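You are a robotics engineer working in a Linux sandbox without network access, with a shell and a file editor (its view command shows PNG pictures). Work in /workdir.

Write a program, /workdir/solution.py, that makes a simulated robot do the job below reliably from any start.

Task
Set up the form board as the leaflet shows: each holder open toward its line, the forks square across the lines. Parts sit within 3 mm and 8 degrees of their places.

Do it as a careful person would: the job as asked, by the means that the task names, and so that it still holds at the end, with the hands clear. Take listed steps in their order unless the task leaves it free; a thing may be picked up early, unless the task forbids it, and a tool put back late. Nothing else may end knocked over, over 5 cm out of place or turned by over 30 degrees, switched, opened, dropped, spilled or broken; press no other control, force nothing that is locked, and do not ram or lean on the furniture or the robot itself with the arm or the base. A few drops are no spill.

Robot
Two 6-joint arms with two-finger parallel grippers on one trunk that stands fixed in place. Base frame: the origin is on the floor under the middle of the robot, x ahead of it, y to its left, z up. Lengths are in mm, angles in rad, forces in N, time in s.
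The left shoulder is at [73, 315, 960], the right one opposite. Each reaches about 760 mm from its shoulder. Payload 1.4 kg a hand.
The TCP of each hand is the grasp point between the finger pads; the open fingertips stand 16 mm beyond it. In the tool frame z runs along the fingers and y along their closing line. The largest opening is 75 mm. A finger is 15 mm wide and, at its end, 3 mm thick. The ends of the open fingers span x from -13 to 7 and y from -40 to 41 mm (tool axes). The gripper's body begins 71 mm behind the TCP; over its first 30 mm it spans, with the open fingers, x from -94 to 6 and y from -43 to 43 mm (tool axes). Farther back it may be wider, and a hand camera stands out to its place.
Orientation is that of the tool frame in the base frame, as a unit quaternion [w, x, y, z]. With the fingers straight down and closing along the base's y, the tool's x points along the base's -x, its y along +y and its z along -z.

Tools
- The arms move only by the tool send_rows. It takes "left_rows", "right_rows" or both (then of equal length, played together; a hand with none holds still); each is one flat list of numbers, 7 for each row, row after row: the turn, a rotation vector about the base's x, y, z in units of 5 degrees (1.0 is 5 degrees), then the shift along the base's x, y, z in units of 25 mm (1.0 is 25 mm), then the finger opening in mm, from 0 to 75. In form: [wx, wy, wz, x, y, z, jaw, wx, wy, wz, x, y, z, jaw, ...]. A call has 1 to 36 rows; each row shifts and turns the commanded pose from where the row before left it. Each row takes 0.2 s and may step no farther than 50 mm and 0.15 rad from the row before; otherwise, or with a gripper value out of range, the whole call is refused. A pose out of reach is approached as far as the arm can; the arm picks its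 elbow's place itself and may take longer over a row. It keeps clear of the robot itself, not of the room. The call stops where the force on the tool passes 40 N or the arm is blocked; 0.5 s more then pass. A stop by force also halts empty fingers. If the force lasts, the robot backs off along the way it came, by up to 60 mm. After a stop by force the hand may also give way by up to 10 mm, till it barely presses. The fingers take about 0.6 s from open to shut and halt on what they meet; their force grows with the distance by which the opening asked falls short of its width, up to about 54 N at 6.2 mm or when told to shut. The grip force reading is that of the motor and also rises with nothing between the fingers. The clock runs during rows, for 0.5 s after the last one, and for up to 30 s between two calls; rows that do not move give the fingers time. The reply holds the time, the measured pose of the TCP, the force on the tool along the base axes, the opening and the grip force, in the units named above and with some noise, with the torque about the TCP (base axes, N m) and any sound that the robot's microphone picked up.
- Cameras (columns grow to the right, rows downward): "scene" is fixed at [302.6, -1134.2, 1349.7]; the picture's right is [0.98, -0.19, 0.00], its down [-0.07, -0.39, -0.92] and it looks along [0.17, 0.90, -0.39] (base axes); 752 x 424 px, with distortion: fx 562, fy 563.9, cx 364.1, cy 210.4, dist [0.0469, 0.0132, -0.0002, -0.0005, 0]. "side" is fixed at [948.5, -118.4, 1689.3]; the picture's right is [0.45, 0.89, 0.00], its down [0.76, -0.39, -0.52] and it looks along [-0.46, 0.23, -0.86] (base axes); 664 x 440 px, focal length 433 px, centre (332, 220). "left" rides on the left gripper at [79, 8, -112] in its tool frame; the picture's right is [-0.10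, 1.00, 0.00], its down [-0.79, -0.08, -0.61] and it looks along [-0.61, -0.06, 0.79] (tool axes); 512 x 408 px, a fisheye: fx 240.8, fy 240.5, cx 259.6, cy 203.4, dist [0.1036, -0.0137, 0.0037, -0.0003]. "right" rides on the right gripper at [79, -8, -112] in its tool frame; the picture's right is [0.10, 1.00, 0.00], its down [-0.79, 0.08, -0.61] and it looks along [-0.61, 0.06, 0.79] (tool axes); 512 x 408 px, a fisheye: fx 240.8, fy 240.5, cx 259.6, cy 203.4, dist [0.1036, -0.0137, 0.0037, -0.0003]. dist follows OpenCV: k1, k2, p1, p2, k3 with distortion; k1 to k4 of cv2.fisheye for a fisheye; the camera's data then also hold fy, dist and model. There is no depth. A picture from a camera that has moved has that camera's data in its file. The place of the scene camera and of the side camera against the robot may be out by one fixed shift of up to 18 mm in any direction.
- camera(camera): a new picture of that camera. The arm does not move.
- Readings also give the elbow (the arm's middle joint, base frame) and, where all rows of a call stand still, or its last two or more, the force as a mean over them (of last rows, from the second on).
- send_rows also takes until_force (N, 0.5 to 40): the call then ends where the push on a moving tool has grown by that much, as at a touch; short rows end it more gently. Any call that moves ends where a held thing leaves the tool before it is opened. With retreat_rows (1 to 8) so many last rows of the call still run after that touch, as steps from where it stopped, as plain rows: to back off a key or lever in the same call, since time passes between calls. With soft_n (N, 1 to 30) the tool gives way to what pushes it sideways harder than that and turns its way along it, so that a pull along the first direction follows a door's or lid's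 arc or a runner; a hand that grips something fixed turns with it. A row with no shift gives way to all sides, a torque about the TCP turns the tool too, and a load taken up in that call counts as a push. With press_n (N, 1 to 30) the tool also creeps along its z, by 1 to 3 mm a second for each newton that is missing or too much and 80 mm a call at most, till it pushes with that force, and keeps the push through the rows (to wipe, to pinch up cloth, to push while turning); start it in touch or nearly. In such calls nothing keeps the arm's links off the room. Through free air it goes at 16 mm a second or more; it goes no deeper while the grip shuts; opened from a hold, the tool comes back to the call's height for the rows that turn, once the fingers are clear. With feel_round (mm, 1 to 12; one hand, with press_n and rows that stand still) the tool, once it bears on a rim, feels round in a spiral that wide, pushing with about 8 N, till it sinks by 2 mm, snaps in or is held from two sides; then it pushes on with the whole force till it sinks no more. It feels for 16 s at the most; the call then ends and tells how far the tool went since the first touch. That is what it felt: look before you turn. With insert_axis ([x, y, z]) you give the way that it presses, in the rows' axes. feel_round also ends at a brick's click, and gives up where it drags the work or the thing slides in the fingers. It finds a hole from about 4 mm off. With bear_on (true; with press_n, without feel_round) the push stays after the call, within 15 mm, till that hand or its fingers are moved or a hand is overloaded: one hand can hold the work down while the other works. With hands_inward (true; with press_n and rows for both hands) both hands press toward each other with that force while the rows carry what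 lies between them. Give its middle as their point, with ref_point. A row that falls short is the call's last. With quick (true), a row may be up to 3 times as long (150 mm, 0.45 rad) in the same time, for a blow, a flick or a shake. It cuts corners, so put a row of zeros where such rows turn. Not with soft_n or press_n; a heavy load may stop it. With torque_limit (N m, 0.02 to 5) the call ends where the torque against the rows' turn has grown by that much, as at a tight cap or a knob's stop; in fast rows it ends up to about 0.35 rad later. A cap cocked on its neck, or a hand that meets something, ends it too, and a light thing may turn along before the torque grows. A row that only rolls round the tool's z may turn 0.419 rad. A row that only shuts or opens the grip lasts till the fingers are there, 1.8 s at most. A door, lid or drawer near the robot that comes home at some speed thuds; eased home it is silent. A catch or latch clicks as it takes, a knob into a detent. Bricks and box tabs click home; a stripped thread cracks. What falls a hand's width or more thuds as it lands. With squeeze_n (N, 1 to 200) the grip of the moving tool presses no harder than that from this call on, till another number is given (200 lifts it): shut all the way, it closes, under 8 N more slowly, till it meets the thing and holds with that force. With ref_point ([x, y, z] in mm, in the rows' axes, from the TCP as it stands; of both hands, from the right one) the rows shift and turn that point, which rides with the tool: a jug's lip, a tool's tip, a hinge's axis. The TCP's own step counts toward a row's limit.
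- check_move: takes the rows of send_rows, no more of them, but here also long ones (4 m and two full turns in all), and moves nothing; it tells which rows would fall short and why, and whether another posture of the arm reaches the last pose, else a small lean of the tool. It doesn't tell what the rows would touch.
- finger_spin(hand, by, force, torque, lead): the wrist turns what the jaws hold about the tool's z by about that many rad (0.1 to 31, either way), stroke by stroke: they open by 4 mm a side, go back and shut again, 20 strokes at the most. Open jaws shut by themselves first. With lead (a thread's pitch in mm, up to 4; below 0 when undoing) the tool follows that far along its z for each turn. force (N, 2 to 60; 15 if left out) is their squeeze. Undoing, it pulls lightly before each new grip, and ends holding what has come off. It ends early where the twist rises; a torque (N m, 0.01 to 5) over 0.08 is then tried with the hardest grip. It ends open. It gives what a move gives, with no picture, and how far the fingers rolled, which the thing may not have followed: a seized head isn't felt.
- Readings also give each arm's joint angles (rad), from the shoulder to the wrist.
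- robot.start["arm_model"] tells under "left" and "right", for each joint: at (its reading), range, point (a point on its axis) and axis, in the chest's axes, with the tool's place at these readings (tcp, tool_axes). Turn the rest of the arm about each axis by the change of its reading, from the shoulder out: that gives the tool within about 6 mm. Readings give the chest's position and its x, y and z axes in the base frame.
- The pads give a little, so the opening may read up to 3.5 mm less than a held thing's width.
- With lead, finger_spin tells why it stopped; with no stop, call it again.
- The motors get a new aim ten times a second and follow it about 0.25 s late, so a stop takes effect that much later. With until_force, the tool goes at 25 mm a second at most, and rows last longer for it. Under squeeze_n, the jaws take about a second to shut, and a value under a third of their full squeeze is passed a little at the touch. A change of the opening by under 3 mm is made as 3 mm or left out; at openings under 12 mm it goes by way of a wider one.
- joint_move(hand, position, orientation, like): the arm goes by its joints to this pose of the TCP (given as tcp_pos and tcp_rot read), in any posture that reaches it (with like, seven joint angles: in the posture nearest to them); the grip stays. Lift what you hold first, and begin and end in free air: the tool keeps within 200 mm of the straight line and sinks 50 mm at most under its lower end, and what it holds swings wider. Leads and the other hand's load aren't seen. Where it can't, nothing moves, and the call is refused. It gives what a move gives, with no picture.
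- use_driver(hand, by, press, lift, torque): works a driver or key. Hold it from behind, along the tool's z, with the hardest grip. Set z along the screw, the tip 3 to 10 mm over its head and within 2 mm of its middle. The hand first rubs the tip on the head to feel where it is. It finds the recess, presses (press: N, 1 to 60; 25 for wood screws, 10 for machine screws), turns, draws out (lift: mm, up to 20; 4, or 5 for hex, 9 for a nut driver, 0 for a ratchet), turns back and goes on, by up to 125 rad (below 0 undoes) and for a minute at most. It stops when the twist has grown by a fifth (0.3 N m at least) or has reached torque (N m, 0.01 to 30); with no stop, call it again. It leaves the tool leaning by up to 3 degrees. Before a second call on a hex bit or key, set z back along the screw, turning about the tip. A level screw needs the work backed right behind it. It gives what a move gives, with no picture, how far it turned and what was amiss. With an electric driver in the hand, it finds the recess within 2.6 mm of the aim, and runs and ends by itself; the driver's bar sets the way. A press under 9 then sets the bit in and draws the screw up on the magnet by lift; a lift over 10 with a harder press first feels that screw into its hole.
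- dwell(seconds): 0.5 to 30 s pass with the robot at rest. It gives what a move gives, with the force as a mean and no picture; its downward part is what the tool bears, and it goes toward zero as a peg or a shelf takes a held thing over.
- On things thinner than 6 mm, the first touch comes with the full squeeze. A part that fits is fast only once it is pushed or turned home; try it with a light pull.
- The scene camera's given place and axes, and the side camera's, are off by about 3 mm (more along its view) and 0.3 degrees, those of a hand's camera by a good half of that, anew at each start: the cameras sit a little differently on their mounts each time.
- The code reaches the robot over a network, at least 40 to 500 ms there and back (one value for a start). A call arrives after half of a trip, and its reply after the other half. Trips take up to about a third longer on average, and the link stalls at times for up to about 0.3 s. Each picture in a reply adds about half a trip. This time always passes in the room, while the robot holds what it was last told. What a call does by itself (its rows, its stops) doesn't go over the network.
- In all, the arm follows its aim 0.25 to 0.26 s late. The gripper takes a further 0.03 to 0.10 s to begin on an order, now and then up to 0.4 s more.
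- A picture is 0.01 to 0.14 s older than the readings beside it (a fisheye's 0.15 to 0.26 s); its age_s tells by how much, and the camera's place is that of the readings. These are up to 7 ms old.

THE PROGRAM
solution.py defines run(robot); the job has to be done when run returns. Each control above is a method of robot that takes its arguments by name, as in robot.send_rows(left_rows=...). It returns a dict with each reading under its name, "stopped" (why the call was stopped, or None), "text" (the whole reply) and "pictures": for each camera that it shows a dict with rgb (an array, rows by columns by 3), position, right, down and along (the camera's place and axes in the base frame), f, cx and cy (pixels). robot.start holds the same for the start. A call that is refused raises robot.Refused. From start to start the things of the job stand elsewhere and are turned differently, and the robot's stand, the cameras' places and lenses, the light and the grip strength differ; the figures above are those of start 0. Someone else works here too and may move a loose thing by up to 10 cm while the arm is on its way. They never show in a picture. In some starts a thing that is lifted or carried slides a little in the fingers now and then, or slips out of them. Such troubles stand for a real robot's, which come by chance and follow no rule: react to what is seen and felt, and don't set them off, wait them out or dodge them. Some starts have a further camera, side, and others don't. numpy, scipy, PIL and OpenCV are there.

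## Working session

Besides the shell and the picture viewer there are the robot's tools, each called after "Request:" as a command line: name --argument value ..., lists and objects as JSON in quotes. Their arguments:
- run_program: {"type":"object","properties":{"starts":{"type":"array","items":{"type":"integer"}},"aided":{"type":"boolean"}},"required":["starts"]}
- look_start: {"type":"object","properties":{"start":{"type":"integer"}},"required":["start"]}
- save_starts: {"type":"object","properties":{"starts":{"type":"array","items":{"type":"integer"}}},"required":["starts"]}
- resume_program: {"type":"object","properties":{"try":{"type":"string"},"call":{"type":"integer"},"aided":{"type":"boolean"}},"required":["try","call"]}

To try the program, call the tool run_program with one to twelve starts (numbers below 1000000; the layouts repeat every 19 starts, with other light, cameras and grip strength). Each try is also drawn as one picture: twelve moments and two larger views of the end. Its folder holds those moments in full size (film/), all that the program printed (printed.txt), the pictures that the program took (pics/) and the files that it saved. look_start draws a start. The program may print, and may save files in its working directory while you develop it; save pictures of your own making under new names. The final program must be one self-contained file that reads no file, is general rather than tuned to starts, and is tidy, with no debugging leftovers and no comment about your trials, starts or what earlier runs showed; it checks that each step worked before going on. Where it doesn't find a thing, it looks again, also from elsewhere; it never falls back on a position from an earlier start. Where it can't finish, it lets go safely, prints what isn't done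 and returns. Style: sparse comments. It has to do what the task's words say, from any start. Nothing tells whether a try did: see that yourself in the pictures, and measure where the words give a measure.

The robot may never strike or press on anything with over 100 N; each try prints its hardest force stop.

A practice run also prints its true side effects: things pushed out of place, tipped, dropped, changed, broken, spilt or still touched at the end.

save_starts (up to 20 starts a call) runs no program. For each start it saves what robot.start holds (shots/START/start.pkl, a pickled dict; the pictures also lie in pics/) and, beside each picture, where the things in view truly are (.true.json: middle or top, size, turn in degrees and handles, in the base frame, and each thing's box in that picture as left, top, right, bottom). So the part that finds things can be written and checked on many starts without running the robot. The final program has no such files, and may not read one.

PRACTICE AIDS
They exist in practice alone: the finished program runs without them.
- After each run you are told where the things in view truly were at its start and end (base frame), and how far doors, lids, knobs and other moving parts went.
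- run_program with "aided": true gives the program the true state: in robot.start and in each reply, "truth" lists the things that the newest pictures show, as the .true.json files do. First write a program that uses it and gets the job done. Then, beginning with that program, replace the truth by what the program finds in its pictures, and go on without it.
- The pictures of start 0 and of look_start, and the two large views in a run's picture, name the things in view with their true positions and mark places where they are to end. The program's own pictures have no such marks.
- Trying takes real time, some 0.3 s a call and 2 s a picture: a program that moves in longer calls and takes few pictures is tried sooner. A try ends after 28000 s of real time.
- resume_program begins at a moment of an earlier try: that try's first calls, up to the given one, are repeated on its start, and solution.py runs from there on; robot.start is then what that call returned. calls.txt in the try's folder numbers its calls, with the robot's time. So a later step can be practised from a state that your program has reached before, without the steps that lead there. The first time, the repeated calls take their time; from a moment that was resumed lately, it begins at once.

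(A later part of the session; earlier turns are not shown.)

```bash
cd /workdir && cat src/10_base.py src/20_station.py src/25_parts.py
```

```text
"""Sets up the form board: holders, clip nests, guide posts and forks, in the leaflet's order.

All places are in the board's frame (origin in the middle of its top, x away from the robot,
y to the left). Every hand picture is registered on the board's drawing, which also calibrates
the arms. Parts are found by fitting their models to the pictures.
"""
import collections
import contextlib
import functools
import itertools
import re

import cv2
import numpy as np
from scipy import ndimage
from scipy.sparse.csgraph import dijkstra
from scipy.spatial import ConvexHull, cKDTree
from scipy.spatial.transform import Rotation

PI = np.pi
UP = np.array([0.0, 0.0, 1.0])
rad = np.radians


# ---------------------------------------------------------------- poses

def unit(v):
    v = np.asarray(v, float)
    return v / np.maximum(np.linalg.norm(v, axis=-1, keepdims=True), 1e-12)


def norm(v):
    return np.linalg.norm(v, axis=-1)


def rot(v):
    v = np.asarray(v, float)
    if v.ndim == 1:
        return cv2.Rodrigues(v)[0]
    return Rotation.from_rotvec(np.nan_to_num(v.reshape(-1, 3))).as_matrix().reshape(v.shape + (3,))


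def rotvec(R):
    return Rotation.from_matrix(R.reshape(-1, 3, 3)).as_rotvec().reshape(R.shape[:-1])


def pose(R=np.eye(3), p=(0, 0, 0)):
    R, p = np.asarray(R, float), np.asarray(p, float)
    T = np.zeros(np.broadcast_shapes(R.shape[:-2], p.shape[:-1]) + (4, 4))
    T[..., :3, :3], T[..., :3, 3], T[..., 3, 3] = R, p, 1
    return T


def shift(p):
    return pose(p=p)


def turn(v):
    return pose(rot(v))


def twist(x):
    x = np.asarray(x, float)
    return pose(rot(x[..., :3]), x[..., 3:6])


def untwist(T):
    return np.concatenate([rotvec(T[..., :3, :3]), T[..., :3, 3]], -1)


def inv(T):
    R = np.swapaxes(T[..., :3, :3], -1, -2)
    return pose(R, -(R @ T[..., :3, 3:])[..., 0])


def carry(T, P):
    P = np.asarray(P, float)
    if T.ndim == 2:
        return P @ T[:3, :3].T + T[:3, 3]
    if P.ndim == 1:
        return T[..., :3, :3] @ P + T[..., :3, 3]
    return P @ np.swapaxes(T[..., :3, :3], -1, -2) + T[..., None, :3, 3]


def angle(a, b):
    return np.arccos(np.clip((unit(a) * unit(b)).sum(-1), -1, 1))


def align(a, b):
    """The shortest turn that takes direction a to direction b."""
    axis = np.cross(a, b)
    if norm(axis) < 1e-9:
        axis = np.cross(a, [0.6, 0.8, 0.013])
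    return rot(unit(axis) * angle(a, b))


def blend(A, B, t):
    return pose(rot(rotvec(B[:3, :3] @ A[:3, :3].T) * t) @ A[:3, :3], A[:3, 3] * (1 - t) + B[:3, 3] * t)


# ---------------------------------------------------------------- arm kinematics (base frame)

SIDE = {"left": 1, "right": -1}
Q_LOW = np.array([-2.583, -1.536, 0.035, -1.536, 0.035, -2.059])
Q_HIGH = np.array([3.019, 2.059, 3.054, 1.536, 3.107, 2.059])
Q_SQUARE = np.array([0, 0, PI / 2, PI / 2, PI / 2, 0])
JOINT_AT = np.array([[0, 0, 0], [20, 0, 0], [20, 0, 264], [265, 0, 324], [265, 0, 250], [265, 0, 250.0]])
FINGERS_DOWN = np.diag([-1.0, 1, -1])
UPPER_ARM, FOREARM, FOREARM_BEND = 264.0, np.hypot(245, 60), np.arctan2(60, 245)
LINK_MASS = np.array([1.5, 1.0, 0.47, 0.4, 0.7])
WRIST_LINK, WRIST_IN_TOOL = 74.0, np.array([-44, 0, -166.3])


def forward(side, q):
    """Tool pose, joint points and joint axes, from the arm's root."""
    q = np.asarray(q, float)
    axes = np.array([[0, 0, -side], [0, 1, 0], [0, 1, 0], [0, 1, 0], [side, 0, 0], [0, 0, side]], float)
    T = np.broadcast_to(np.eye(4), q.shape[:-1] + (4, 4))
    points, directions = [], []
    for i in range(6):
        points.append(carry(T, JOINT_AT[i]))
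        directions.append(T[..., :3, :3] @ axes[i])
        R = rot((q[..., i, None] - Q_SQUARE[i]) * axes[i])
        T = T @ pose(R, JOINT_AT[i] - R @ JOINT_AT[i])
    tool = T @ pose(FINGERS_DOWN, JOINT_AT[5] - FINGERS_DOWN @ WRIST_IN_TOOL)
    return tool, np.stack(points, -2), np.stack(directions, -2)


def inverse(side, T):
    """Joint angles for tool poses given from the arm's root; NaN where out of reach."""
    W = carry(T, WRIST_IN_TOOL)
    yaw = np.arctan2(W[..., 1], W[..., 0])
    M = rot(-yaw[..., None] * UP) @ T[..., :3, :3] @ FINGERS_DOWN
    pitch = np.arctan2(M[..., 0, 2], M[..., 2, 2])
    lean = -np.arcsin(np.clip(M[..., 1, 2], -1, 1))
    roll = np.arctan2(M[..., 1, 0], M[..., 1, 1])
    x = np.hypot(W[..., 0], W[..., 1]) - JOINT_AT[1, 0] + WRIST_LINK * np.sin(pitch)
    z = W[..., 2] + WRIST_LINK * np.cos(pitch)
    c = (x * x + z * z - UPPER_ARM ** 2 - FOREARM ** 2) / (2 * UPPER_ARM * FOREARM)
    bend = np.arccos(np.where(np.abs(c) <= 1, c, np.nan))
    q2 = np.arctan2(x, z) - np.arctan2(FOREARM * np.sin(bend), UPPER_ARM + FOREARM * np.cos(bend))
    q3 = bend + FOREARM_BEND
    return np.stack([-side * yaw, q2, q3, pitch + PI - q2 - q3, PI / 2 + side * lean, side * roll], -1)


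def gravity_torque(side, q):
    tool, points, axes = forward(side, q)
    centres = np.concatenate([(points[..., 1:5, :] + points[..., 2:, :]) / 2, carry(tool, (-40, 0, -95))[..., None, :]], -2)
    moments = np.cross(centres[..., None, :, :] - points[..., None, :], -9.81e-3 * UP)
    return ((moments * axes[..., None, :]).sum(-1) * LINK_MASS * (np.arange(6)[:, None] <= np.arange(1, 6))).sum(-1)


def joint_room(q):
    """How far the joints are from their ends and the elbow from straight."""
    room = np.minimum(q - Q_LOW, Q_HIGH - q).min(-1)
    return np.nan_to_num(np.minimum(room, 4 * (0.9985 - np.cos((q[..., 2] - FOREARM_BEND) / 2))), nan=-1.0)


# ---------------------------------------------------------------- convex models

class Solid:
    def __init__(self, vertices, tag="body"):
        self.tag = tag
        self.vertices = np.asarray(vertices, float)
        hull = ConvexHull(self.vertices)
        _, first, face = np.unique(np.round(hull.equations, 4) + 0.0, axis=0, return_index=True, return_inverse=True)
        face = face.ravel()
        self.normals, self.offsets = hull.equations[first, :3], hull.equations[first, 3]
        self.triangles = self.vertices[hull.simplices]
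        self.edges = []
        for i, (corners, beside) in enumerate(zip(hull.simplices, hull.neighbors)):
            for k, j in enumerate(beside):
                if i < j and face[i] != face[j]:
                    a, b = self.vertices[np.delete(corners, k)]
                    self.edges.append((a, b, self.normals[face[i]], self.normals[face[j]]))

    def distance(self, P):
        return (self.normals @ P.reshape(-1, 3).T + self.offsets[:, None]).max(0).reshape(P.shape[:-1])

    def hit(self, origin, rays):
        """Distance along each ray to the solid, inf if it misses."""
        slope = self.normals @ rays.reshape(-1, 3).T
        with np.errstate(divide="ignore", invalid="ignore"):
            t = -(self.normals @ origin.reshape(-1, 3).T + self.offsets[:, None]) / slope
        near, far = np.where(slope < 0, t, -np.inf).max(0), np.where(slope >= 0, t, np.inf).min(0)
        return np.where((near < far) & (near > 0), near, np.inf).reshape(np.broadcast_shapes(origin.shape, rays.shape)[:-1])

    def moved(self, T):
        return Solid(carry(T, self.vertices), self.tag)


def box(x0, x1, y0, y1, z0, z1, tag="body"):
    return Solid(list(itertools.product((x0, x1), (y0, y1), (z0, z1))), tag)


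def lathe(profile, at=(0, 0), tag="body", sides=20):
    a = np.arange(sides) * 2 * PI / sides
    grow = 2 / (1 + np.cos(PI / sides))
    return Solid([(at[0] + grow * r * np.cos(t), at[1] + grow * r * np.sin(t), z) for r, z in profile for t in a], tag)


def rod(a, b, radius, tag="body", sides=6):
    a, b = np.asarray(a, float), np.asarray(b, float)
    return lathe([(radius, 0), (radius, norm(b - a))], tag=tag, sides=sides).moved(pose(align(UP, b - a), a))


def distance(solids, P):
    return np.min([s.distance(P) for s in solids], axis=0)


def depth(solids, origin, rays):
    return np.min([s.hit(origin, rays) for s in solids], axis=0)


def surface_points(solids, step):
    """Points spread over the outside of the solids, corners and edges first."""
    found = [s.vertices for s in solids]
    for s in solids:
        found += [np.linspace(a, b, int(norm(b - a) / step) + 2) for a, b, _, _ in s.edges]
    for s in solids:
        for a, b, c in s.triangles:
            n = int(2 * max(norm(b - a), norm(c - a), norm(c - b)) / step) + 1
            i, j = np.triu_indices(n + 1)
            found.append(a + np.outer(i, b - a) / n + np.outer(j - i, c - a) / n)
    P = np.vstack(found)
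    P = P[distance(solids, P) > -0.3]
    tree, free, keep = cKDTree(P), np.ones(len(P), bool), []
    for i in range(len(P)):
        if free[i]:
            keep.append(i)
            free[tree.query_ball_point(P[i], 0.7 * step)] = False
    return P[keep]


# ---------------------------------------------------------------- the board's drawing and the station

HOLDER_PLACES = {"red": (0, 200, -90), "blue": (118, 70, 180), "yellow": (-90, -202, 90), "green": (80, -200, 135)}
NEST_PLACES = [(0, 22, 0), (-90, -148, 0)]
POST_PLACES = [(25, 94, 0), (-27, -12, 0), (-55, -61, 0), (29, -108, 0)]
FORK_PLACES = [(0, 140, 0), (66, 70, 90), (0, -75, 0), (35, -155, 45), (-90, -105, 0)]
SPARE_HOLES = [(80, 150), (85, -10), (100, -70), (-75, 35)]
FORK_RACK_HOLES = [(x, y) for x in range(-125, 126, 50) for y in (308, 362)]
HOLDER_RACK_HOLES = [(x, y) for x in (86, 22, -42, -106) for y in (-306, -334)]
PIN_PITCH, PIN_LENGTH, TABLE = 28.0, 14.0, -20.0


def place_pose(place):
    return pose(rot(UP * rad(place[2])), (place[0], place[1], 0))


HOLDER_HOLES = [tuple(carry(place_pose(p), (s * PIN_PITCH / 2, 0, 0))[:2])
                for p in HOLDER_PLACES.values() for s in (-1, 1)]
BOARD_HOLES = HOLDER_HOLES + [p[:2] for p in NEST_PLACES + POST_PLACES + FORK_PLACES] + SPARE_HOLES
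HOLE_MARKS = np.array([(*h, -2.2) for h in BOARD_HOLES] + [(*h, 0) for h in FORK_RACK_HOLES + HOLDER_RACK_HOLES])

BOARD = box(-150, 150, -240, 240, TABLE, 0, "board")
STATION = [BOARD,
           box(-145, 145, 287, 383, TABLE, 0, "rack"), box(-145, 145, 275, 395, TABLE, TABLE + 3, "rack"),
           box(-140, 120, -354, -286, TABLE, 0, "rack"), box(-140, 120, -366, -274, TABLE, TABLE + 3, "rack"),
           box(245, 470, -665, -495, TABLE, 110, "bin"), box(285, 470, 495, 685, TABLE, 15, "coil")]
BENCH = box(-207, 470, -685, 685, TABLE - 30, TABLE, "bench")
LEAFLET = Solid([(x, y, TABLE + z) for x, z in ((0, 0), (193, 0), (140, 265), (150, 265)) for y in (-210, 210)], "leaflet")
LEAFLET_ZONE = box(170, 480, -340, 340, TABLE, 250)
SHOULDER_PLATE = box(-80, 162, -440, 440, 830, 895, "robot")


def drawn_lines():
    """The printed strokes as (points, width)."""
    def frame(place, corners):
        return carry(place_pose(place), [(x, y, 0) for x, y in corners])[:, :2]

    def ring(place, r):
        return frame(place, [(r * np.cos(a), r * np.sin(a)) for a in np.linspace(0, 2 * PI, 17)])

    lines = [([(0, 177), (0, 36)], 6), ([(0, 8), (0, -120), (63.7, -183.7)], 6), ([(0, 70), (95, 70)], 3.5),
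             ([(0, -35), (-55, -35), (-90, -70), (-90, -134)], 3.5), ([(-90, -162), (-90, -179)], 3.5),
             ([(143, 233), (-143, 233), (-143, -233), (143, -233), (143, 233)], 0.6),
             ([(-85, 227), (-137, 227), (-137, 83), (-85, 83), (-85, 227)], 0.5)]
    lines += [(frame(p, [(24, 20), (-25, 20), (-25, -20), (24, -20)]), 2) for p in HOLDER_PLACES.values()]
    lines += [(frame(p, [(15.5, 8.5), (-15.5, 8.5), (-15.5, -8.5), (15.5, -8.5), (15.5, 8.5)]), 0.8)
              for p in FORK_PLACES]
    return lines + [(ring(p, 11.9), 1.5) for p in POST_PLACES] + [(ring(p, 13.7), 0.8) for p in NEST_PLACES]


def line_marks():
    """Points on the strokes, clear of holes and crossings, with their directions and widths."""
    marks = []
    for k, (points, width) in enumerate(drawn_lines()):
        for a, b in zip(np.array(points[:-1], float), np.array(points[1:], float)):
            n = max(int(norm(b - a) / (4 if width > 1 else 7)), 1)
            ends = 0.5 if n < 3 else 1
            marks += [(*(a + (b - a) * t), *unit(b - a), width, k) for t in np.linspace(ends / n, 1 - ends / n, max(n - 1, 1))]
    M = np.array(marks)
    gap = norm(M[:, None, :2] - M[None, :, :2]) - M[None, :, 4] / 2
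    keep = (np.where(M[:, None, 5] != M[None, :, 5], gap, 99).min(1) > 3.5)
    keep &= norm(M[:, None, :2] - HOLE_MARKS[None, :, :2]).min(1) > 9.5
    M, zero = M[keep], np.zeros((keep.sum(), 1))
    return np.hstack([M[:, :2], zero]), np.hstack([M[:, 2:4], zero]), M[:, 4]


def ink_map():
    """Distance in mm from each square millimetre of the tops to the nearest print, hole or screw."""
    def at(points):
        return np.rint((np.array(points, float)[..., ::-1] + INK_ORIGIN[::-1]) * 16).astype(np.int32)

    blank = np.ones(2 * INK_ORIGIN, np.uint8)
    for points, width in drawn_lines():
        cv2.polylines(blank, [at(points)], False, 0, max(int(width), 1), shift=4)
    for spots, r in ((BOARD_HOLES, 7), (FORK_RACK_HOLES + HOLDER_RACK_HOLES + SCREWS, 5)):
        for p in spots:
            cv2.circle(blank, at(p).tolist(), 16 * r, 0, -1, shift=4)
    for x0, x1, y0, y1 in LETTERING:
        cv2.rectangle(blank, *at([(x0, y0), (x1, y1)]).tolist(), 0, -1, shift=4)
    return cv2.distanceTransform(blank, cv2.DIST_L2, 5)


SCREWS = [(132, 224), (132, -224), (-132, -224), (-132, 40)]
LETTERING = [(x - 7, x + 7, y - 10, y + 10) for x, y in ((-32, 200), (118, 32), (-122, -202), (122, -200))] + [
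    (-107, -91, 113, 197), (-119, -112, 92, 218), (-132, -124, 115, 196)]
INK_ORIGIN = np.array([160, 400])
INK = ink_map()
HOLES = cKDTree(HOLE_MARKS[:, :2])
LINE_POINTS, LINE_ALONG, LINE_WIDTH = line_marks()


# ---------------------------------------------------------------- the hand (tool frame)

def finger(sign):
    """One finger with its pad at y = 0, as two convex pieces."""
    tip = [(x, y, 15.5) for x in (6.5, -3) for y in (0, 3)]
    neck = [(6.5, 0.5, -7), (6.5, 6, -7), (-19, 0.5, -7), (-19, 4, -7)]
    root = [(6.5, 2.5, -64), (6.5, 24, -64), (6.5, 24, -48), (-82, 2.5, -64), (-90, 24, -64),
            (-60, 2, -46), (-90, 24, -59)]
    return [Solid(np.array(v) * (1, sign, 1), "finger") for v in (tip + neck, neck + root)]


FINGER = {1: finger(1), -1: finger(-1)}
HAND_BODY = [box(-94, 6, -43, 43, -92, -70, "hand"), box(-88, -70, -12, 12, -112, -92, "hand"),
             lathe([(30, -195), (30, -92)], (-44, 0), "hand", 12)]
SLIDE = {s: box(-8, 6.5, -34 * s, 24 * s, -72, -62, "hand") for s in (1, -1)}
CAMERA_ARM = [box(72, 100, -21, 21, -135, -107), rod((-15, 0, -122), (80, 0, -122), 9)]
FINGER_POINTS = np.vstack([P[(P[:, 2] > -12) == tip] for tip, step in ((True, 6.0), (False, 12.0))
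                           for P in [surface_points(FINGER[1], step)]]) + (0, 0.01, 0)
FINGERS = np.vstack([FINGER_POINTS, FINGER_POINTS * (1, -1, 1)])
BODY_POINTS = surface_points(HAND_BODY + CAMERA_ARM, 16.0)


def hand_depth(origin, rays, jaw):
    """Distance along rays (tool frame) to the hand."""
    d = depth(HAND_BODY, origin, rays)
    for s in (1, -1):
        d = np.minimum(d, depth(FINGER[s] + [SLIDE[s]], origin - (0, s * jaw / 2, 0), rays))
    return d



def finger_points(jaw):
    return FINGERS + np.sign(FINGERS) * (0, jaw / 2, 0)


# ---------------------------------------------------------------- the parts (origin on the board's top, z up)

def sphere_points(n):
    z = 1 - (np.arange(n) + 0.5) * 2 / n
    a = np.arange(n) * PI * (3 - 5 ** 0.5)
    return np.c_[np.sqrt(1 - z * z) * np.cos(a), np.sqrt(1 - z * z) * np.sin(a), z]


SIGHTS = sphere_points(240)
Outline = collections.namedtuple("Outline", "points along rim")
Templates = collections.namedtuple("Templates", "spots areas tags points along weights")
TAGS = ("body", "steel", "bore")


class Model:
    def __init__(self, kind, solids, centre, symmetry, detail, boost=(1, 1), pins=((0, 0),), step=2.0):
        """detail is the weight of the metal and the bore in a match, boost that of the colour and of the edges."""
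        self.kind, self.solids, self.symmetry, self.detail, self.boost = kind, solids, symmetry, detail, boost
        self.centre = np.array([0, 0, centre], float)
        self.pins = np.array([(x, y, 0.0) for x, y in pins])
        corners = np.vstack([s.vertices for s in solids])
        self.middle = (corners.min(0) + corners.max(0)) / 2
        self.radius = norm(corners - self.middle).max()
        self.reach = norm(corners - self.centre).max()
        self.hull = corners[ConvexHull(corners).vertices]
        found = []
        for s in solids:
            others = [o for o in solids if o is not s]
            for a, b, n1, n2 in s.edges:
                n = int(np.ceil(norm(b - a) / step))
                for P in a + np.outer((np.arange(n) + 0.5) / n, b - a):
                    sharp = n1 @ n2 < 0.75
                    probes = P + 0.3 * np.array([n1 - 0.5 * n2, n2 - 0.5 * n1])
                    seam = others and distance(others, probes).min() < 0 < distance(others, P[None] + 0.3 * (n1 + n2))
                    buried = others and distance(others, P[None] + 0.3 * (n1 + n2)) < 0
                    if not seam and not buried:
                        found.append((*P, *unit(b - a), *n1, *n2, sharp, norm(b - a) / n))
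        self.edge_table = np.array(found)

    def points(self):
        return surface_points(self.solids, 3.0)

    def few_points(self):
        return surface_points(self.solids, 0.22 * self.radius + 1)

    def templates(self):
        """For each line of sight, points spread over what is seen of the part and along its edges."""
        def spread(count, among):
            return np.linspace(0, among, count, endpoint=False).astype(int)

        grid = np.moveaxis(np.mgrid[-1:1:61j, -1:1:61j], 0, -1).reshape(-1, 2) * self.radius
        cell, rows = (self.radius / 30) ** 2, []
        grid = grid[norm(grid) < self.radius]
        grid = grid[np.argsort(np.rint(grid[:, 0] / 4) * 1e3 + grid[:, 1], kind="stable")]
        tag_of = np.array([TAGS.index(s.tag) for s in self.solids])
        for sight in SIGHTS:
            origins = self.middle + 100 * sight + grid @ align(UP, sight)[:, :2].T
            hits = np.array([s.hit(origins, -sight) for s in self.solids])
            far, tags = hits.min(0), tag_of[hits.argmin(0)]
            spots, areas = [], []
            for count, k in ((70, tags == 0), (30, tags > 0)):
                k = np.flatnonzero(k & np.isfinite(far))
                areas += [len(k) * cell / count] * count
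                spots += list(k[spread(count, len(k))]) if len(k) else [spots[0] if spots else far.argmin()] * count
            edge = self.outline(self.middle + 250 * sight)
            length = np.cumsum(norm(np.cross(edge.along, sight)))
            k = np.searchsorted(length, (np.arange(110) + 0.5) / 110 * length[-1])
            along = edge.along[k] / norm(np.cross(edge.along[k], sight))[:, None] * length[-1] / 110
            rows.append((origins[spots] - far[spots, None] * sight, areas, tags[spots], edge.points[k], along, edge.rim[k]))
        spots, areas, tags, points, along, rim = (np.array(x, np.float32) for x in zip(*rows))
        areas *= np.where(tags > 0, self.detail, 1)
        steel = distance([s for s in self.solids if s.tag == "body"], points) > 0.5
        weights = ((0.7 + 0.3 * rim) * np.where(steel, min(self.detail, 1), 1)).astype(np.float32)
        along /= (norm(along) * rim * weights).sum(1).mean()
        return Templates(spots, areas / areas.sum(1).mean(), tags.astype(np.int32), points, along, weights)

    def lookalikes(self):
        """Turns of the part that leave it looking much the same."""
        turns = Rotation.create_group("O").as_matrix() if self.symmetry else np.array([np.eye(3), np.diag([1.0, -1, -1])])
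        return pose(turns, self.centre - turns @ self.centre)

    def apart(self, A, B):
        """How far poses differ: in mm at the centre, and in rad beyond the part's symmetry."""
        turns = [angle(A[..., :3, 2], B[..., :3, 2])]
        if self.symmetry:
            a = angle(A[..., :3, 0], B[..., :3, 0])
            turns.append(a if self.symmetry == 1 else np.minimum(a, PI - a))
        return norm(carry(A, self.centre) - carry(B, self.centre)), np.max(turns, axis=0)

    def nearest(self, T, like):
        """The pose that is the same as T for this part and turned most like the other."""
        if not self.symmetry:
            return pose(align(like[:3, 2], T[:3, 2]) @ like[:3, :3], T[:3, 3])
        return T @ turn(UP * PI) if self.symmetry == 2 and T[:3, 0] @ like[:3, 0] < 0 else T

    def outline(self, eye):
        """The edge points seen from eye, their directions, lengths and whether they lie on the rim."""
        E = self.edge_table
        front1, front2 = (((eye - E[:, :3]) * E[:, k:k + 3]).sum(1) > 0 for k in (6, 9))
        rim = front1 != front2
        keep = rim | (front1 & (E[:, 12] > 0))
        E, rim = E[keep], rim[keep]
        to = E[:, :3] + 0.05 * (E[:, 6:9] + E[:, 9:12]) - eye
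        seen = depth(self.solids, eye, unit(to)) > norm(to) - 0.5
        return Outline(E[seen, :3], E[seen, 3:6] * E[seen, 13:], rim[seen])


def pin(x=0):
    return lathe([(2.7, -PIN_LENGTH), (3.7, 1 - PIN_LENGTH), (3.7, 0.3)], (x, 0), "steel", 12)


HOLDER = Model("holder", [box(-22.8, 22.8, -17.8, 17.8, 0.3, 9.2), box(-22.8, -16.1, -17.8, 17.8, 9.2, 29.6),
                          box(-16.1, 22.8, 12.9, 17.8, 9.2, 23.6), box(-16.1, 22.8, -17.8, -12.9, 9.2, 23.6),
                          pin(-14), pin(14)], 12, 1, 2.5, (0.9, 1.7), pins=((-14, 0), (14, 0)))
NEST = Model("nest", [lathe([(12, 0), (12, 29.7)]), pin(), lathe([(3.6, 29.6), (3.6, 29.8)], tag="bore", sides=12)],
             14, 0, 2.0, (1, 2.5))
POST = Model("post", [lathe([(10, 0), (10, 4.4)]), lathe([(6.5, 4.4), (6.5, 54.3)]),
                      lathe([(9.35, 54.3), (9.35, 57.2)]), pin()], 28, 0, 1.5)
FORK = Model("fork", [box(-13.2, 13.2, -6.8, 6.8, 0, 12), pin()]
             + [rod((s * x0, 0, z0), (s * x1, 0, z1), 2.4, "steel", 10) for s in (1, -1)
                for x0, z0, x1, z1 in ((8.6, 12, 8.6, 46), (8.6, 46, 12.2, 59.3))], 8, 2, 0.5, (1.5, 1.5))
MODELS = {"red": HOLDER, "blue": HOLDER, "yellow": HOLDER, "green": HOLDER, "white": NEST, "orange": POST, "black": FORK}
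PLACES = ([(colour, place_pose(p)) for colour, p in HOLDER_PLACES.items()] + [("white", place_pose(p)) for p in NEST_PLACES]
          + [("orange", place_pose(p)) for p in POST_PLACES] + [("black", place_pose(p)) for p in FORK_PLACES])
STOCK = collections.Counter(colour for colour, _ in PLACES)
```

```bash
cd /workdir && cat src/40_arm.py src/45_ground.py
```

```text
# ---------------------------------------------------------------- an arm and its calibration

BOARD_GUESS = np.array([460.0, -30, 760])
# joint offsets, sag per N m, play against the last way, play with the load, wind-up, root pose, camera mount
CALIBRATION_MEAN = np.r_[np.zeros(6), np.array([0, 0.6, 0.7, 4.5, 4, 0, -2.6, -0.3, -0.3, -0.7, -0.7, -0.7,
                                                0, 0, 0, 1.7, 1.7, 1.7]) * 1e-3, [-0.08] * 6, np.zeros(12)]
CALIBRATION_SPREAD = np.r_[np.array([15, 15, 15, 45, 45, 45, 0.01, 0.3, 0.5, 2, 2, 2] + [0.6] * 12) * 1e-3, [0.03] * 6,
                           0.008, 0.015, 0.3, 200, 200, 15, [0.003] * 3, [1.7] * 3]
POSE_NOISE = np.array([1.5e-3] * 3 + [0.3] * 3)
PLAY = 0.005
STIFFNESS = np.array([80, 80, 80, 10, 10, 10]) * 1e3
# how far a joint's aim leads it by friction, by friction per N m and per N m of load
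LEAD_MEAN = np.array([[4.2, 3.5, 3.5, 6.0, 8.5, 7.8], [0, 1.05, 0.9, 1, 1, 0], [0, -0.3, 0, 0, 0, 0]]) * 1e-3
LEAD_SPREAD = np.repeat([1.5, 0.25, 0.3], 6) * 1e-3
LEAD_NOISE = np.array([1.5, 3, 2.5, 3, 2, 2.5]) * 1e-3
COMMAND_SPREAD = np.r_[[0.005] * 3, [2.0] * 3, np.zeros(18)]
LINK_BLEND = np.array([np.maximum(1 - np.abs(np.arange(6) - t), 0) for t in np.r_[1:3.1:0.2, 3.5, 4]])
UPPER_ARM_BLEND = np.array([np.maximum(1 - np.abs(np.arange(6) - t), 0) for t in np.r_[0, 1:2.1:0.2]])
HAND_BALLS = np.array([(0, 0, -20), (-60, 0, -80), (-15, 0, -80), (-44, 0, -125), (70, 0, -120.0)])


class Stopped(Exception):
    pass


class OutOfReach(Stopped):
    pass


class Arm:
    def __init__(self, robot, name):
        self.robot, self.name, self.side = robot, name, SIDE[name]
        self.root_in_base = np.asarray(robot.start["chest position"], float).round() + (60, 300 * self.side, 0)
        self.x, self.covariance = CALIBRATION_MEAN.copy(), np.diag(CALIBRATION_SPREAD ** 2)
        self.root_guess = shift(self.root_in_base - BOARD_GUESS)
        self.fixes, self.whites, self.barred, self.way, self.q = [], [], [], np.zeros(6), None
        outward = rot(UP * 0.9 * self.side) @ rot((0, -0.25, 0)) @ FINGERS_DOWN
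        self.home = inverse(self.side, pose(outward, (200, 260 * self.side, 40)))
        self.leads, self.lead_covariance = LEAD_MEAN.copy(), np.diag(np.r_[np.zeros(6), LEAD_SPREAD] ** 2)
        self.read(robot.start)
        self.start_over(self.q)
        self.jaw, self.partner = min(self.width, 75.0), None
        picture = self.picture(robot.start)
        self.lens = Lens(picture)
        self.given_mount = inv(self.sent) @ self.given_camera(picture)
        self.open_view = cv2.erode(self.lens.hand_depth(self.given_mount, 75), np.ones((25, 25))) > 1e3

    def picture(self, reply=None):
        if reply is None or self.name not in reply["pictures"]:
            reply = self.robot.camera(camera=self.name)
        return reply["pictures"][self.name]

    def given_camera(self, picture):
        R = Rotation.from_matrix(np.array([picture[k] for k in ("right", "down", "along")]).T).as_matrix()
        return pose(R, picture["position"] - self.root_in_base)

    def read(self, reply):
        q = np.delete(np.asarray(reply[self.name + "_joint angles"], float), 2)
        if self.q is not None:
            self.way = np.clip(self.way + 2 * (q - self.q) / PLAY, -1, 1)
        self.q, self.width = q, reply[self.name + "_gripper_width"]
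        self.force = np.asarray(reply[self.name + "_contact_force"], float)  #dev

    def start_over(self, aim):
        """Reckons the robot's commanded pose anew, from these joint aims."""
        self.aim, self.sent = aim, forward(self.side, aim)[0]
        self.lead_covariance[:6] = self.lead_covariance[:, :6] = 0
        self.lead_covariance += np.diag(COMMAND_SPREAD ** 2)

    # ---- where the hand truly is

    def joint_error(self, x, torque, way=0, lag=0):
        return (x[..., :6] + x[..., 6:12] * torque + x[..., 12:18] * way + x[..., 18:24] * np.tanh(torque / 0.05)
                + x[..., 24:30] * lag)

    def root(self, x):
        return self.root_guess @ twist(x[..., 30:36])

    def mount(self, x):
        return self.given_mount @ twist(x[..., 36:42])

    def distance(self, P):
        """How far points are from the arm's root, seen from above."""
        return norm((P - self.root(self.x)[:3, 3])[..., :2])

    def tool_at(self, x, q, torque, way, lag):
        return self.root(x) @ forward(self.side, q + self.joint_error(x, torque, way, lag))[0]

    @property
    def state(self):
        return self.q, gravity_torque(self.side, self.q), self.way.copy(), self.aim - self.q

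    @property
    def tool(self):
        return self.tool_at(self.x, *self.state)

    def links(self, q):
        """Tool poses and points along the arm, in the board's frame, for joint readings q."""
        tool, joints, axes = forward(self.side, q + self.joint_error(self.x, gravity_torque(self.side, q)))
        wrist_motor = joints[..., 4:5, :] + 50 * self.side * axes[..., 4:5, :]
        points = np.concatenate([LINK_BLEND @ joints, wrist_motor], -2)
        return self.root(self.x) @ tool, carry(self.root(self.x), points)

    def bulk(self, q):
        """Middles of balls of about 50 mm radius that cover the arm and its hand."""
        tool, points = self.links(q)
        return np.concatenate([points, carry(tool, HAND_BALLS)], -2)

    def own_room(self, q):
        """How far the hand is from the upper arm and the trunk, and the posture from those the robot has turned down."""
        tool, joints, _ = forward(self.side, q)
        hand, upper_arm = carry(tool, HAND_BALLS), UPPER_ARM_BLEND @ joints
        rooms = [norm(hand[..., None, :] - upper_arm[..., None, :, :]).min((-1, -2)) - 110,
                 norm((hand + self.root_in_base)[..., :2]).min(-1) - 165]
        return np.min(rooms + [100 * np.abs(q - barred).max(-1) - 4 for barred in self.barred], axis=0)

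    def solve(self, T, rough=False):
        """The joint readings at which the tool truly is at T."""
        q = inverse(self.side, inv(self.root(self.x)) @ T) - self.x[:6]
        return q if rough else q + self.x[:6] - self.joint_error(self.x, gravity_torque(self.side, q))

    def cameras(self, states):
        """Camera poses for the states, under the calibration and under each of its nudges."""
        x = (self.x + np.vstack([np.zeros(len(self.x)), np.diag(CALIBRATION_SPREAD * NUDGE)]))[:, None]
        return self.tool_at(x, *map(np.array, zip(*states))) @ self.mount(x)

    def expected_camera(self, state):
        cameras = self.cameras([state])[:, 0]
        J = untwist(inv(cameras[0]) @ cameras[1:]).T / NUDGE / CALIBRATION_SPREAD
        return cameras[0], J @ self.covariance @ J.T + np.diag((1.5 * POSE_NOISE) ** 2)

    def adopt(self, other):
        """Takes the board's place from the other arm as a first guess."""
        self.root_guess = other.root(other.x) @ shift(self.root_in_base - other.root_in_base)

    def calibrate(self, rounds=2):
        states, fixes = zip(*self.fixes)
        noise = np.ones((len(fixes), 1, 1)) * POSE_NOISE
        noise[-1] *= 0.5
        A, b, at = (np.array([getattr(f, k) for f in fixes]) for k in ("A", "b", "at"))
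        whiten = np.linalg.inv(np.linalg.cholesky(np.eye(6) + A * noise ** 2 @ np.swapaxes(A, 1, 2)))
        for k in range(rounds):
            miss = (whiten @ (A @ untwist(inv(at) @ self.cameras(states))[..., None] - b[..., None]))[..., 0]
            w = 1 / np.sqrt(1 + (miss[0] ** 2).sum(-1, keepdims=True) / 20) if k else 1.0
            J, r = ((miss[1:] - miss[0]) * w).reshape(len(self.x), -1).T / NUDGE, (miss[0] * w).ravel()
            covariance = np.linalg.inv(J.T @ J + np.eye(len(self.x)))
            pull = J.T @ r + (self.x - CALIBRATION_MEAN) / CALIBRATION_SPREAD
            self.x = self.x - covariance @ pull * CALIBRATION_SPREAD
        self.covariance = covariance * np.outer(CALIBRATION_SPREAD, CALIBRATION_SPREAD)

    def look(self, things=(), held=None, reply=None):
        """Takes a picture, places it by the board's marks and improves the calibration with it."""
        state = self.state
        T, covariance = self.expected_camera(state)
        view = View(self.picture(reply), self.lens, self.mount(self.x), T, self.width)
        things = list(things) + ([(held[0], view.tool @ held[1])] if held else [])
        unsure = np.sqrt(np.trace(covariance[:3, :3])) > 0.015
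        fix = view.register(T, covariance, things)
        if fix.share < 0.6 and (unsure or fix.expected > 20):
            others = [view.register(T, covariance * 9, things, guess, 7) for guess in view.board_guesses(T)]
            fix = max([fix] + [f for f in others if f.marks > 14 and f.share > 0.55], key=lambda f: f.marks)
        view.placed = fix.share > 0.5 and fix.marks > (30 if unsure else 3)
        view.sure, view.arm, view.state, view.covariance = view.placed or not unsure, self, state, covariance
        if view.placed:
            view.T, view.covariance = fix.T, fix.covariance
            if fix.marks > 25:
                self.whites.append(view.board_white())
            self.fixes.append((state, fix))
            self.calibrate(6 if unsure else 2)
            view.mount = self.mount(self.x)
        return view

    def replace(self, view, things):
        """Places an earlier picture anew, with the calibration as it is now."""
        view.T, view.covariance = self.expected_camera(view.state)
        fix = view.register(view.T, view.covariance, things)
        if fix.share > 0.5 and fix.marks > 3:
            view.T, view.covariance = fix.T, fix.covariance

    # ---- moving

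    def lead_terms(self, q, way):
        torque = gravity_torque(self.side, q)
        return np.stack(np.broadcast_arrays(way, way * np.abs(torque), torque), -2)

    def lead(self, q, way):
        return (self.lead_terms(q, way) * self.leads).sum(-2)

    def learn_lead(self, way):
        """Learns the friction, and how far the robot's commanded pose has drifted from the one reckoned here."""
        tool, points, axes = forward(self.side, self.aim)
        drift = np.linalg.pinv(np.c_[axes @ tool[:3, :3], np.cross(axes, tool[:3, 3] - points)].T)
        A = np.hstack([drift] + [np.diag(term) for term in self.lead_terms(self.q, way)])[way != 0]
        miss = (self.aim - self.q - self.lead(self.q, way))[way != 0]
        P = self.lead_covariance + np.diag((0.04 * COMMAND_SPREAD) ** 2)
        expected = A @ P @ A.T + np.diag(LEAD_NOISE[way != 0] ** 2)
        gain = P @ A.T @ np.linalg.inv(expected * np.maximum(np.diag(miss ** 2 / np.diag(expected) / 4), 1))
        step, self.lead_covariance = gain @ miss, P - gain @ A @ P
        self.leads += step[6:].reshape(3, 6)
        self.aim = self.aim - drift @ step[:6]
        self.sent = pose(self.sent[:3, :3] @ rot(-step[:3]), self.sent[:3, 3] - step[3:6])

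    def rows_for(self, aims):
        """Rows through joint aims, in steps that rounding does not change; each with its aim and the pose it leaves."""
        sent = self.sent
        for aim, T in zip(aims, forward(self.side, np.asarray(aims))[0]):
            w, d = rotvec(T[:3, :3] @ sent[:3, :3].T), T[:3, 3] - sent[:3, 3]
            n = int(max(norm(w) / 0.148, norm(d) / 49)) + 1
            w, d = (w / n / rad(5)).round(3), (d / n).round(1)
            for _ in range(n):
                sent = pose(rot(w * rad(5)) @ sent[:3, :3], sent[:3, 3] + d)
                yield [*w, *(d / 25), self.jaw], aim, sent

    def send(self, aims, jaw=None):
        """Sends joint aims, one each 0.2 s; longer moves are checked first."""
        self.jaw = self.jaw if jaw is None else float(np.clip(jaw, 0, 75))
        steps = list(self.rows_for(aims))
        for i in range(0, len(steps), 36):
            rows, aims, poses = zip(*steps[i:i + 36])
            order = {self.name + "_rows": np.ravel(rows).tolist()}
            short = len(steps) > 6 and re.search(r"fall short: row (\d+)", self.robot.check_move(**order)["text"])
            if short:
                self.barred = self.barred[-20:] + [aims[int(short[1]) - 1]]
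                self.robot.log('BARRED', self.name, short[0], self.barred[-1])  #dev
                raise OutOfReach("a move would fall short")
            reply = self.robot.send_rows(**order)
            self.aim, self.sent = aims[-1], poses[-1]
            self.read(reply)
            if reply["stopped"]:
                self.partner.read(reply)
                for arm in (self, self.partner):
                    arm.start_over(arm.q)
                raise Stopped(reply["stopped"])
            if "out of reach" in reply["text"]:
                self.start_over(self.q + self.lead(self.q, self.way))
                raise OutOfReach("a move fell short")

    def follow(self, path, jaw=None, free=True):
        """Takes the joints along a path of readings, leading each one by its friction."""
        steps = np.diff(np.vstack([self.q, path]), axis=0)
        middle = self.lead(self.q, 0.0)
        ways = [np.clip((self.aim - self.q - middle) / (self.lead(self.q, 1.0) - middle), -1, 1)]
        for step in steps:
            ways.append(np.clip(np.where(ways[-1] * step > 0, ways[-1], 0) + step / 0.0015, -1, 1))
        aims = list(path + self.lead(path, np.array(ways[1:])))
        self.send(aims + aims[-1:], jaw)
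        last = steps[-4:].sum(0)
        self.way = np.where(np.abs(last) > PLAY, np.sign(last), self.way)
        if free:
            self.learn_lead(np.where((np.abs(last) > 0.012) & (ways[-1] == np.sign(last)), ways[-1], 0))

    def settle(self, T, point=(0, 0, 0), within=0.8, tries=3):
        """Nudges the joints till a point of the tool is where it would be at pose T."""
        for _ in range(tries):
            miss = carry(self.tool, point) - carry(T, point)
            if norm(miss * (1, 1, 0.6)) < within:
                break
            goal = self.solve(T) - self.joint_error(self.x, 0, self.way) + self.x[:6]
            way = np.sign(goal - self.q) * (np.abs(goal - self.q) > np.array([1.2, 1.2, 1.5, 2.5, 2.5, 6]) * 1e-3)
            still = (self.aim + self.q + self.lead(self.q, 0.0)) / 2
            self.send([np.where(way, goal + self.lead(goal, 0.9 * way), still)] * 2)
        return norm(carry(self.tool, point) - carry(T, point))

    def grip(self, jaw):
        """Moves the fingers alone, with the joints' aims eased so that the hand stays."""
        self.send([(self.aim + self.q + self.lead(self.q, 0.0)) / 2] * 5, jaw)

    def paced(self, path, speed):
        """Resamples a dense joint path into rows that start and end softly; speed in mm/s."""
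        tools = forward(self.side, path)[0]
        steps = np.maximum(norm(np.diff(tools[:, :3, 3], axis=0)), 330 * norm(untwist(inv(tools[:-1]) @ tools[1:])[:, :3]))
        s = np.r_[0, np.cumsum(steps + 1e-6)]
        ramp = np.minimum(0.2 * speed, 2.0 * 1.7 ** np.arange(200))
        n = 1
        while True:
            pace = np.minimum(np.minimum(0.2 * speed, 3 * ramp[:n]), ramp[:n][::-1])
            if pace.sum() >= s[-1] or n == len(ramp):
                break
            n += 1
        return np.stack([np.interp(np.cumsum(pace) * s[-1] / pace.sum(), s, q) for q in path.T], 1)

    def is_at(self, q, leeway=1):
        miss = untwist(inv(forward(self.side, q)[0]) @ forward(self.side, self.q)[0])
        return norm(miss[:3]) < 0.06 * leeway and norm(miss[3:]) < 15 * leeway

    @property
    def parked(self):
        return self.is_at(self.home, 2)

    def travel(self, stops, speed=230, **options):
        """Goes through joint postures in free air."""
        stops = [self.q] + list(stops)
        self.follow(np.vstack([self.paced(np.linspace(a, b, 30), speed) for a, b in zip(stops, stops[1:])]), **options)
        if not self.is_at(stops[-1]):
            self.robot.log('ASTRAY', self.name, self.q - stops[-1])  #dev
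            self.start_over(self.q + self.lead(self.q, self.way))

    def glide(self, *poses, speed=80, **options):
        """Goes straight through tool poses."""
        poses = [self.links(self.q)[0]] + list(poses)
        dense = self.solve(np.array([blend(a, b, t) for a, b in zip(poses[:-1], poses[1:]) for t in np.linspace(0, 1, 12)]))
        dense = dense[np.isfinite(dense).all(1)]
        self.follow(self.paced(np.vstack([self.q, np.clip(dense, Q_LOW + 0.02, Q_HIGH - 0.02)]), speed), **options)

    def stroke(self, poses, force):
        """Draws the fingertips through tool poses, pressing down with about this force, till they slip off."""
        tip, drift = 15 * UP, np.zeros(3)
        for T, push in [(poses[0], force / 2)] + [(T, force) for T in poses]:
            q = self.solve(shift(-drift) @ T)
            tool, points, axes = forward(self.side, q)
            q = q + self.lead(q, 0.0) - push * np.cross(axes, carry(tool, tip) - points)[:, 2] / STIFFNESS
            if not np.isfinite(q).all():
                break
            self.send(np.linspace(self.aim, q, 5)[1:])
            miss = carry(self.tool, tip) - carry(T, tip)
            if miss[2] < -7:
                break
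            drift = np.clip(drift + miss * (0.5, 0.5, 0), -18, 18)

    def wiggle(self, poses, radii, rows=8):
        """Goes through tool poses, one for each level circle that it runs on the way."""
        t = np.arange(1, rows * (len(poses) - 1) + 1) / rows
        circle = np.interp(t, np.arange(len(radii)), radii)[:, None] * np.c_[np.cos(2 * PI * t), np.sin(2 * PI * t), 0 * t]
        along = [blend(poses[k], poses[k + 1], s - k) for s, k in zip(t, np.ceil(t - 1e-9).astype(int) - 1)]
        self.follow(self.solve(shift(circle) @ np.array(along)), free=False)

# ---------------------------------------------------------------- room to move

class Ground:
    """A height map of solids and parts, widened in steps so that it tells how much room a point has."""
    LOW, CELL, SHAPE = np.array([-420.0, -760]), 1.5, np.array([620, 1014])
    STEPS = np.array([0, 1, 2, 3, 5, 8, 12, 17])
    LINK_ROOM = 45.0

    def __init__(self, things, base=None):
        self.height = np.full(self.SHAPE, -200, np.float32) if base is None else base.height.copy()
        down, high = unit((1e-6, 2e-6, -1)), 400.0
        for solids, T in things:
            corners = carry(T, np.vstack([s.vertices for s in solids]))
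            (i0, j0), (i1, j1) = self.cell(corners.min(0)), self.cell(corners.max(0)) + 1
            P = np.full((i1 - i0, j1 - j0, 3), high)
            P[..., :2] = self.LOW + self.CELL * np.moveaxis(np.mgrid[i0:i1, j0:j1], 0, -1)
            top = high - depth(solids, carry(inv(T), P), down @ T[:3, :3])
            self.height[i0:i1, j0:j1] = np.maximum(self.height[i0:i1, j0:j1], top)

    def cell(self, P):
        return np.clip((P[..., :2] - self.LOW) / self.CELL + 0.5, 0, self.SHAPE - 1).astype(np.int32)

    def index(self, P):
        cell = self.cell(P)
        return cell[..., 0] * self.SHAPE[1] + cell[..., 1]

    def widened(self):
        maps = [self.height]
        for r in list(np.diff(self.STEPS)) + [int(self.LINK_ROOM / self.CELL) - self.STEPS[-1]]:
            x, y = np.mgrid[-r:r + 1, -r:r + 1]
            maps.append(cv2.dilate(maps[-1], (np.hypot(x, y) < r + 0.45).astype(np.uint8)))
        return np.stack(maps[:-1], -1).reshape(-1, len(self.STEPS)), maps[-2].ravel(), maps[-1].ravel()

    def top(self, P):
        return self.height.ravel()[self.index(P)]

    def room(self, P):
        """About how far each point is from everything, up to 25 mm."""
        tops, widest, _ = self.widened
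        k, z, reach = self.index(P), P[..., 2], self.STEPS * self.CELL
        room = np.full(z.shape, reach[-1])
        near = z - widest[k] < reach[-1]
        room[near] = np.minimum(z[near, None] - tops[k[near]], reach).max(1)
        return room

    def link_room(self, P):
        return P[..., 2] - self.widened[2][self.index(P)] - self.LINK_ROOM + 10

    def in_sight(self, P, rays):
        """Whether the ways from the points along the rays are open."""
        ways = [P + rays * d for d in (10, 20, 32, 48, 70, 100, 140, 190)]
        return np.all([W[..., 2] > self.top(W) for W in ways], axis=0)
```

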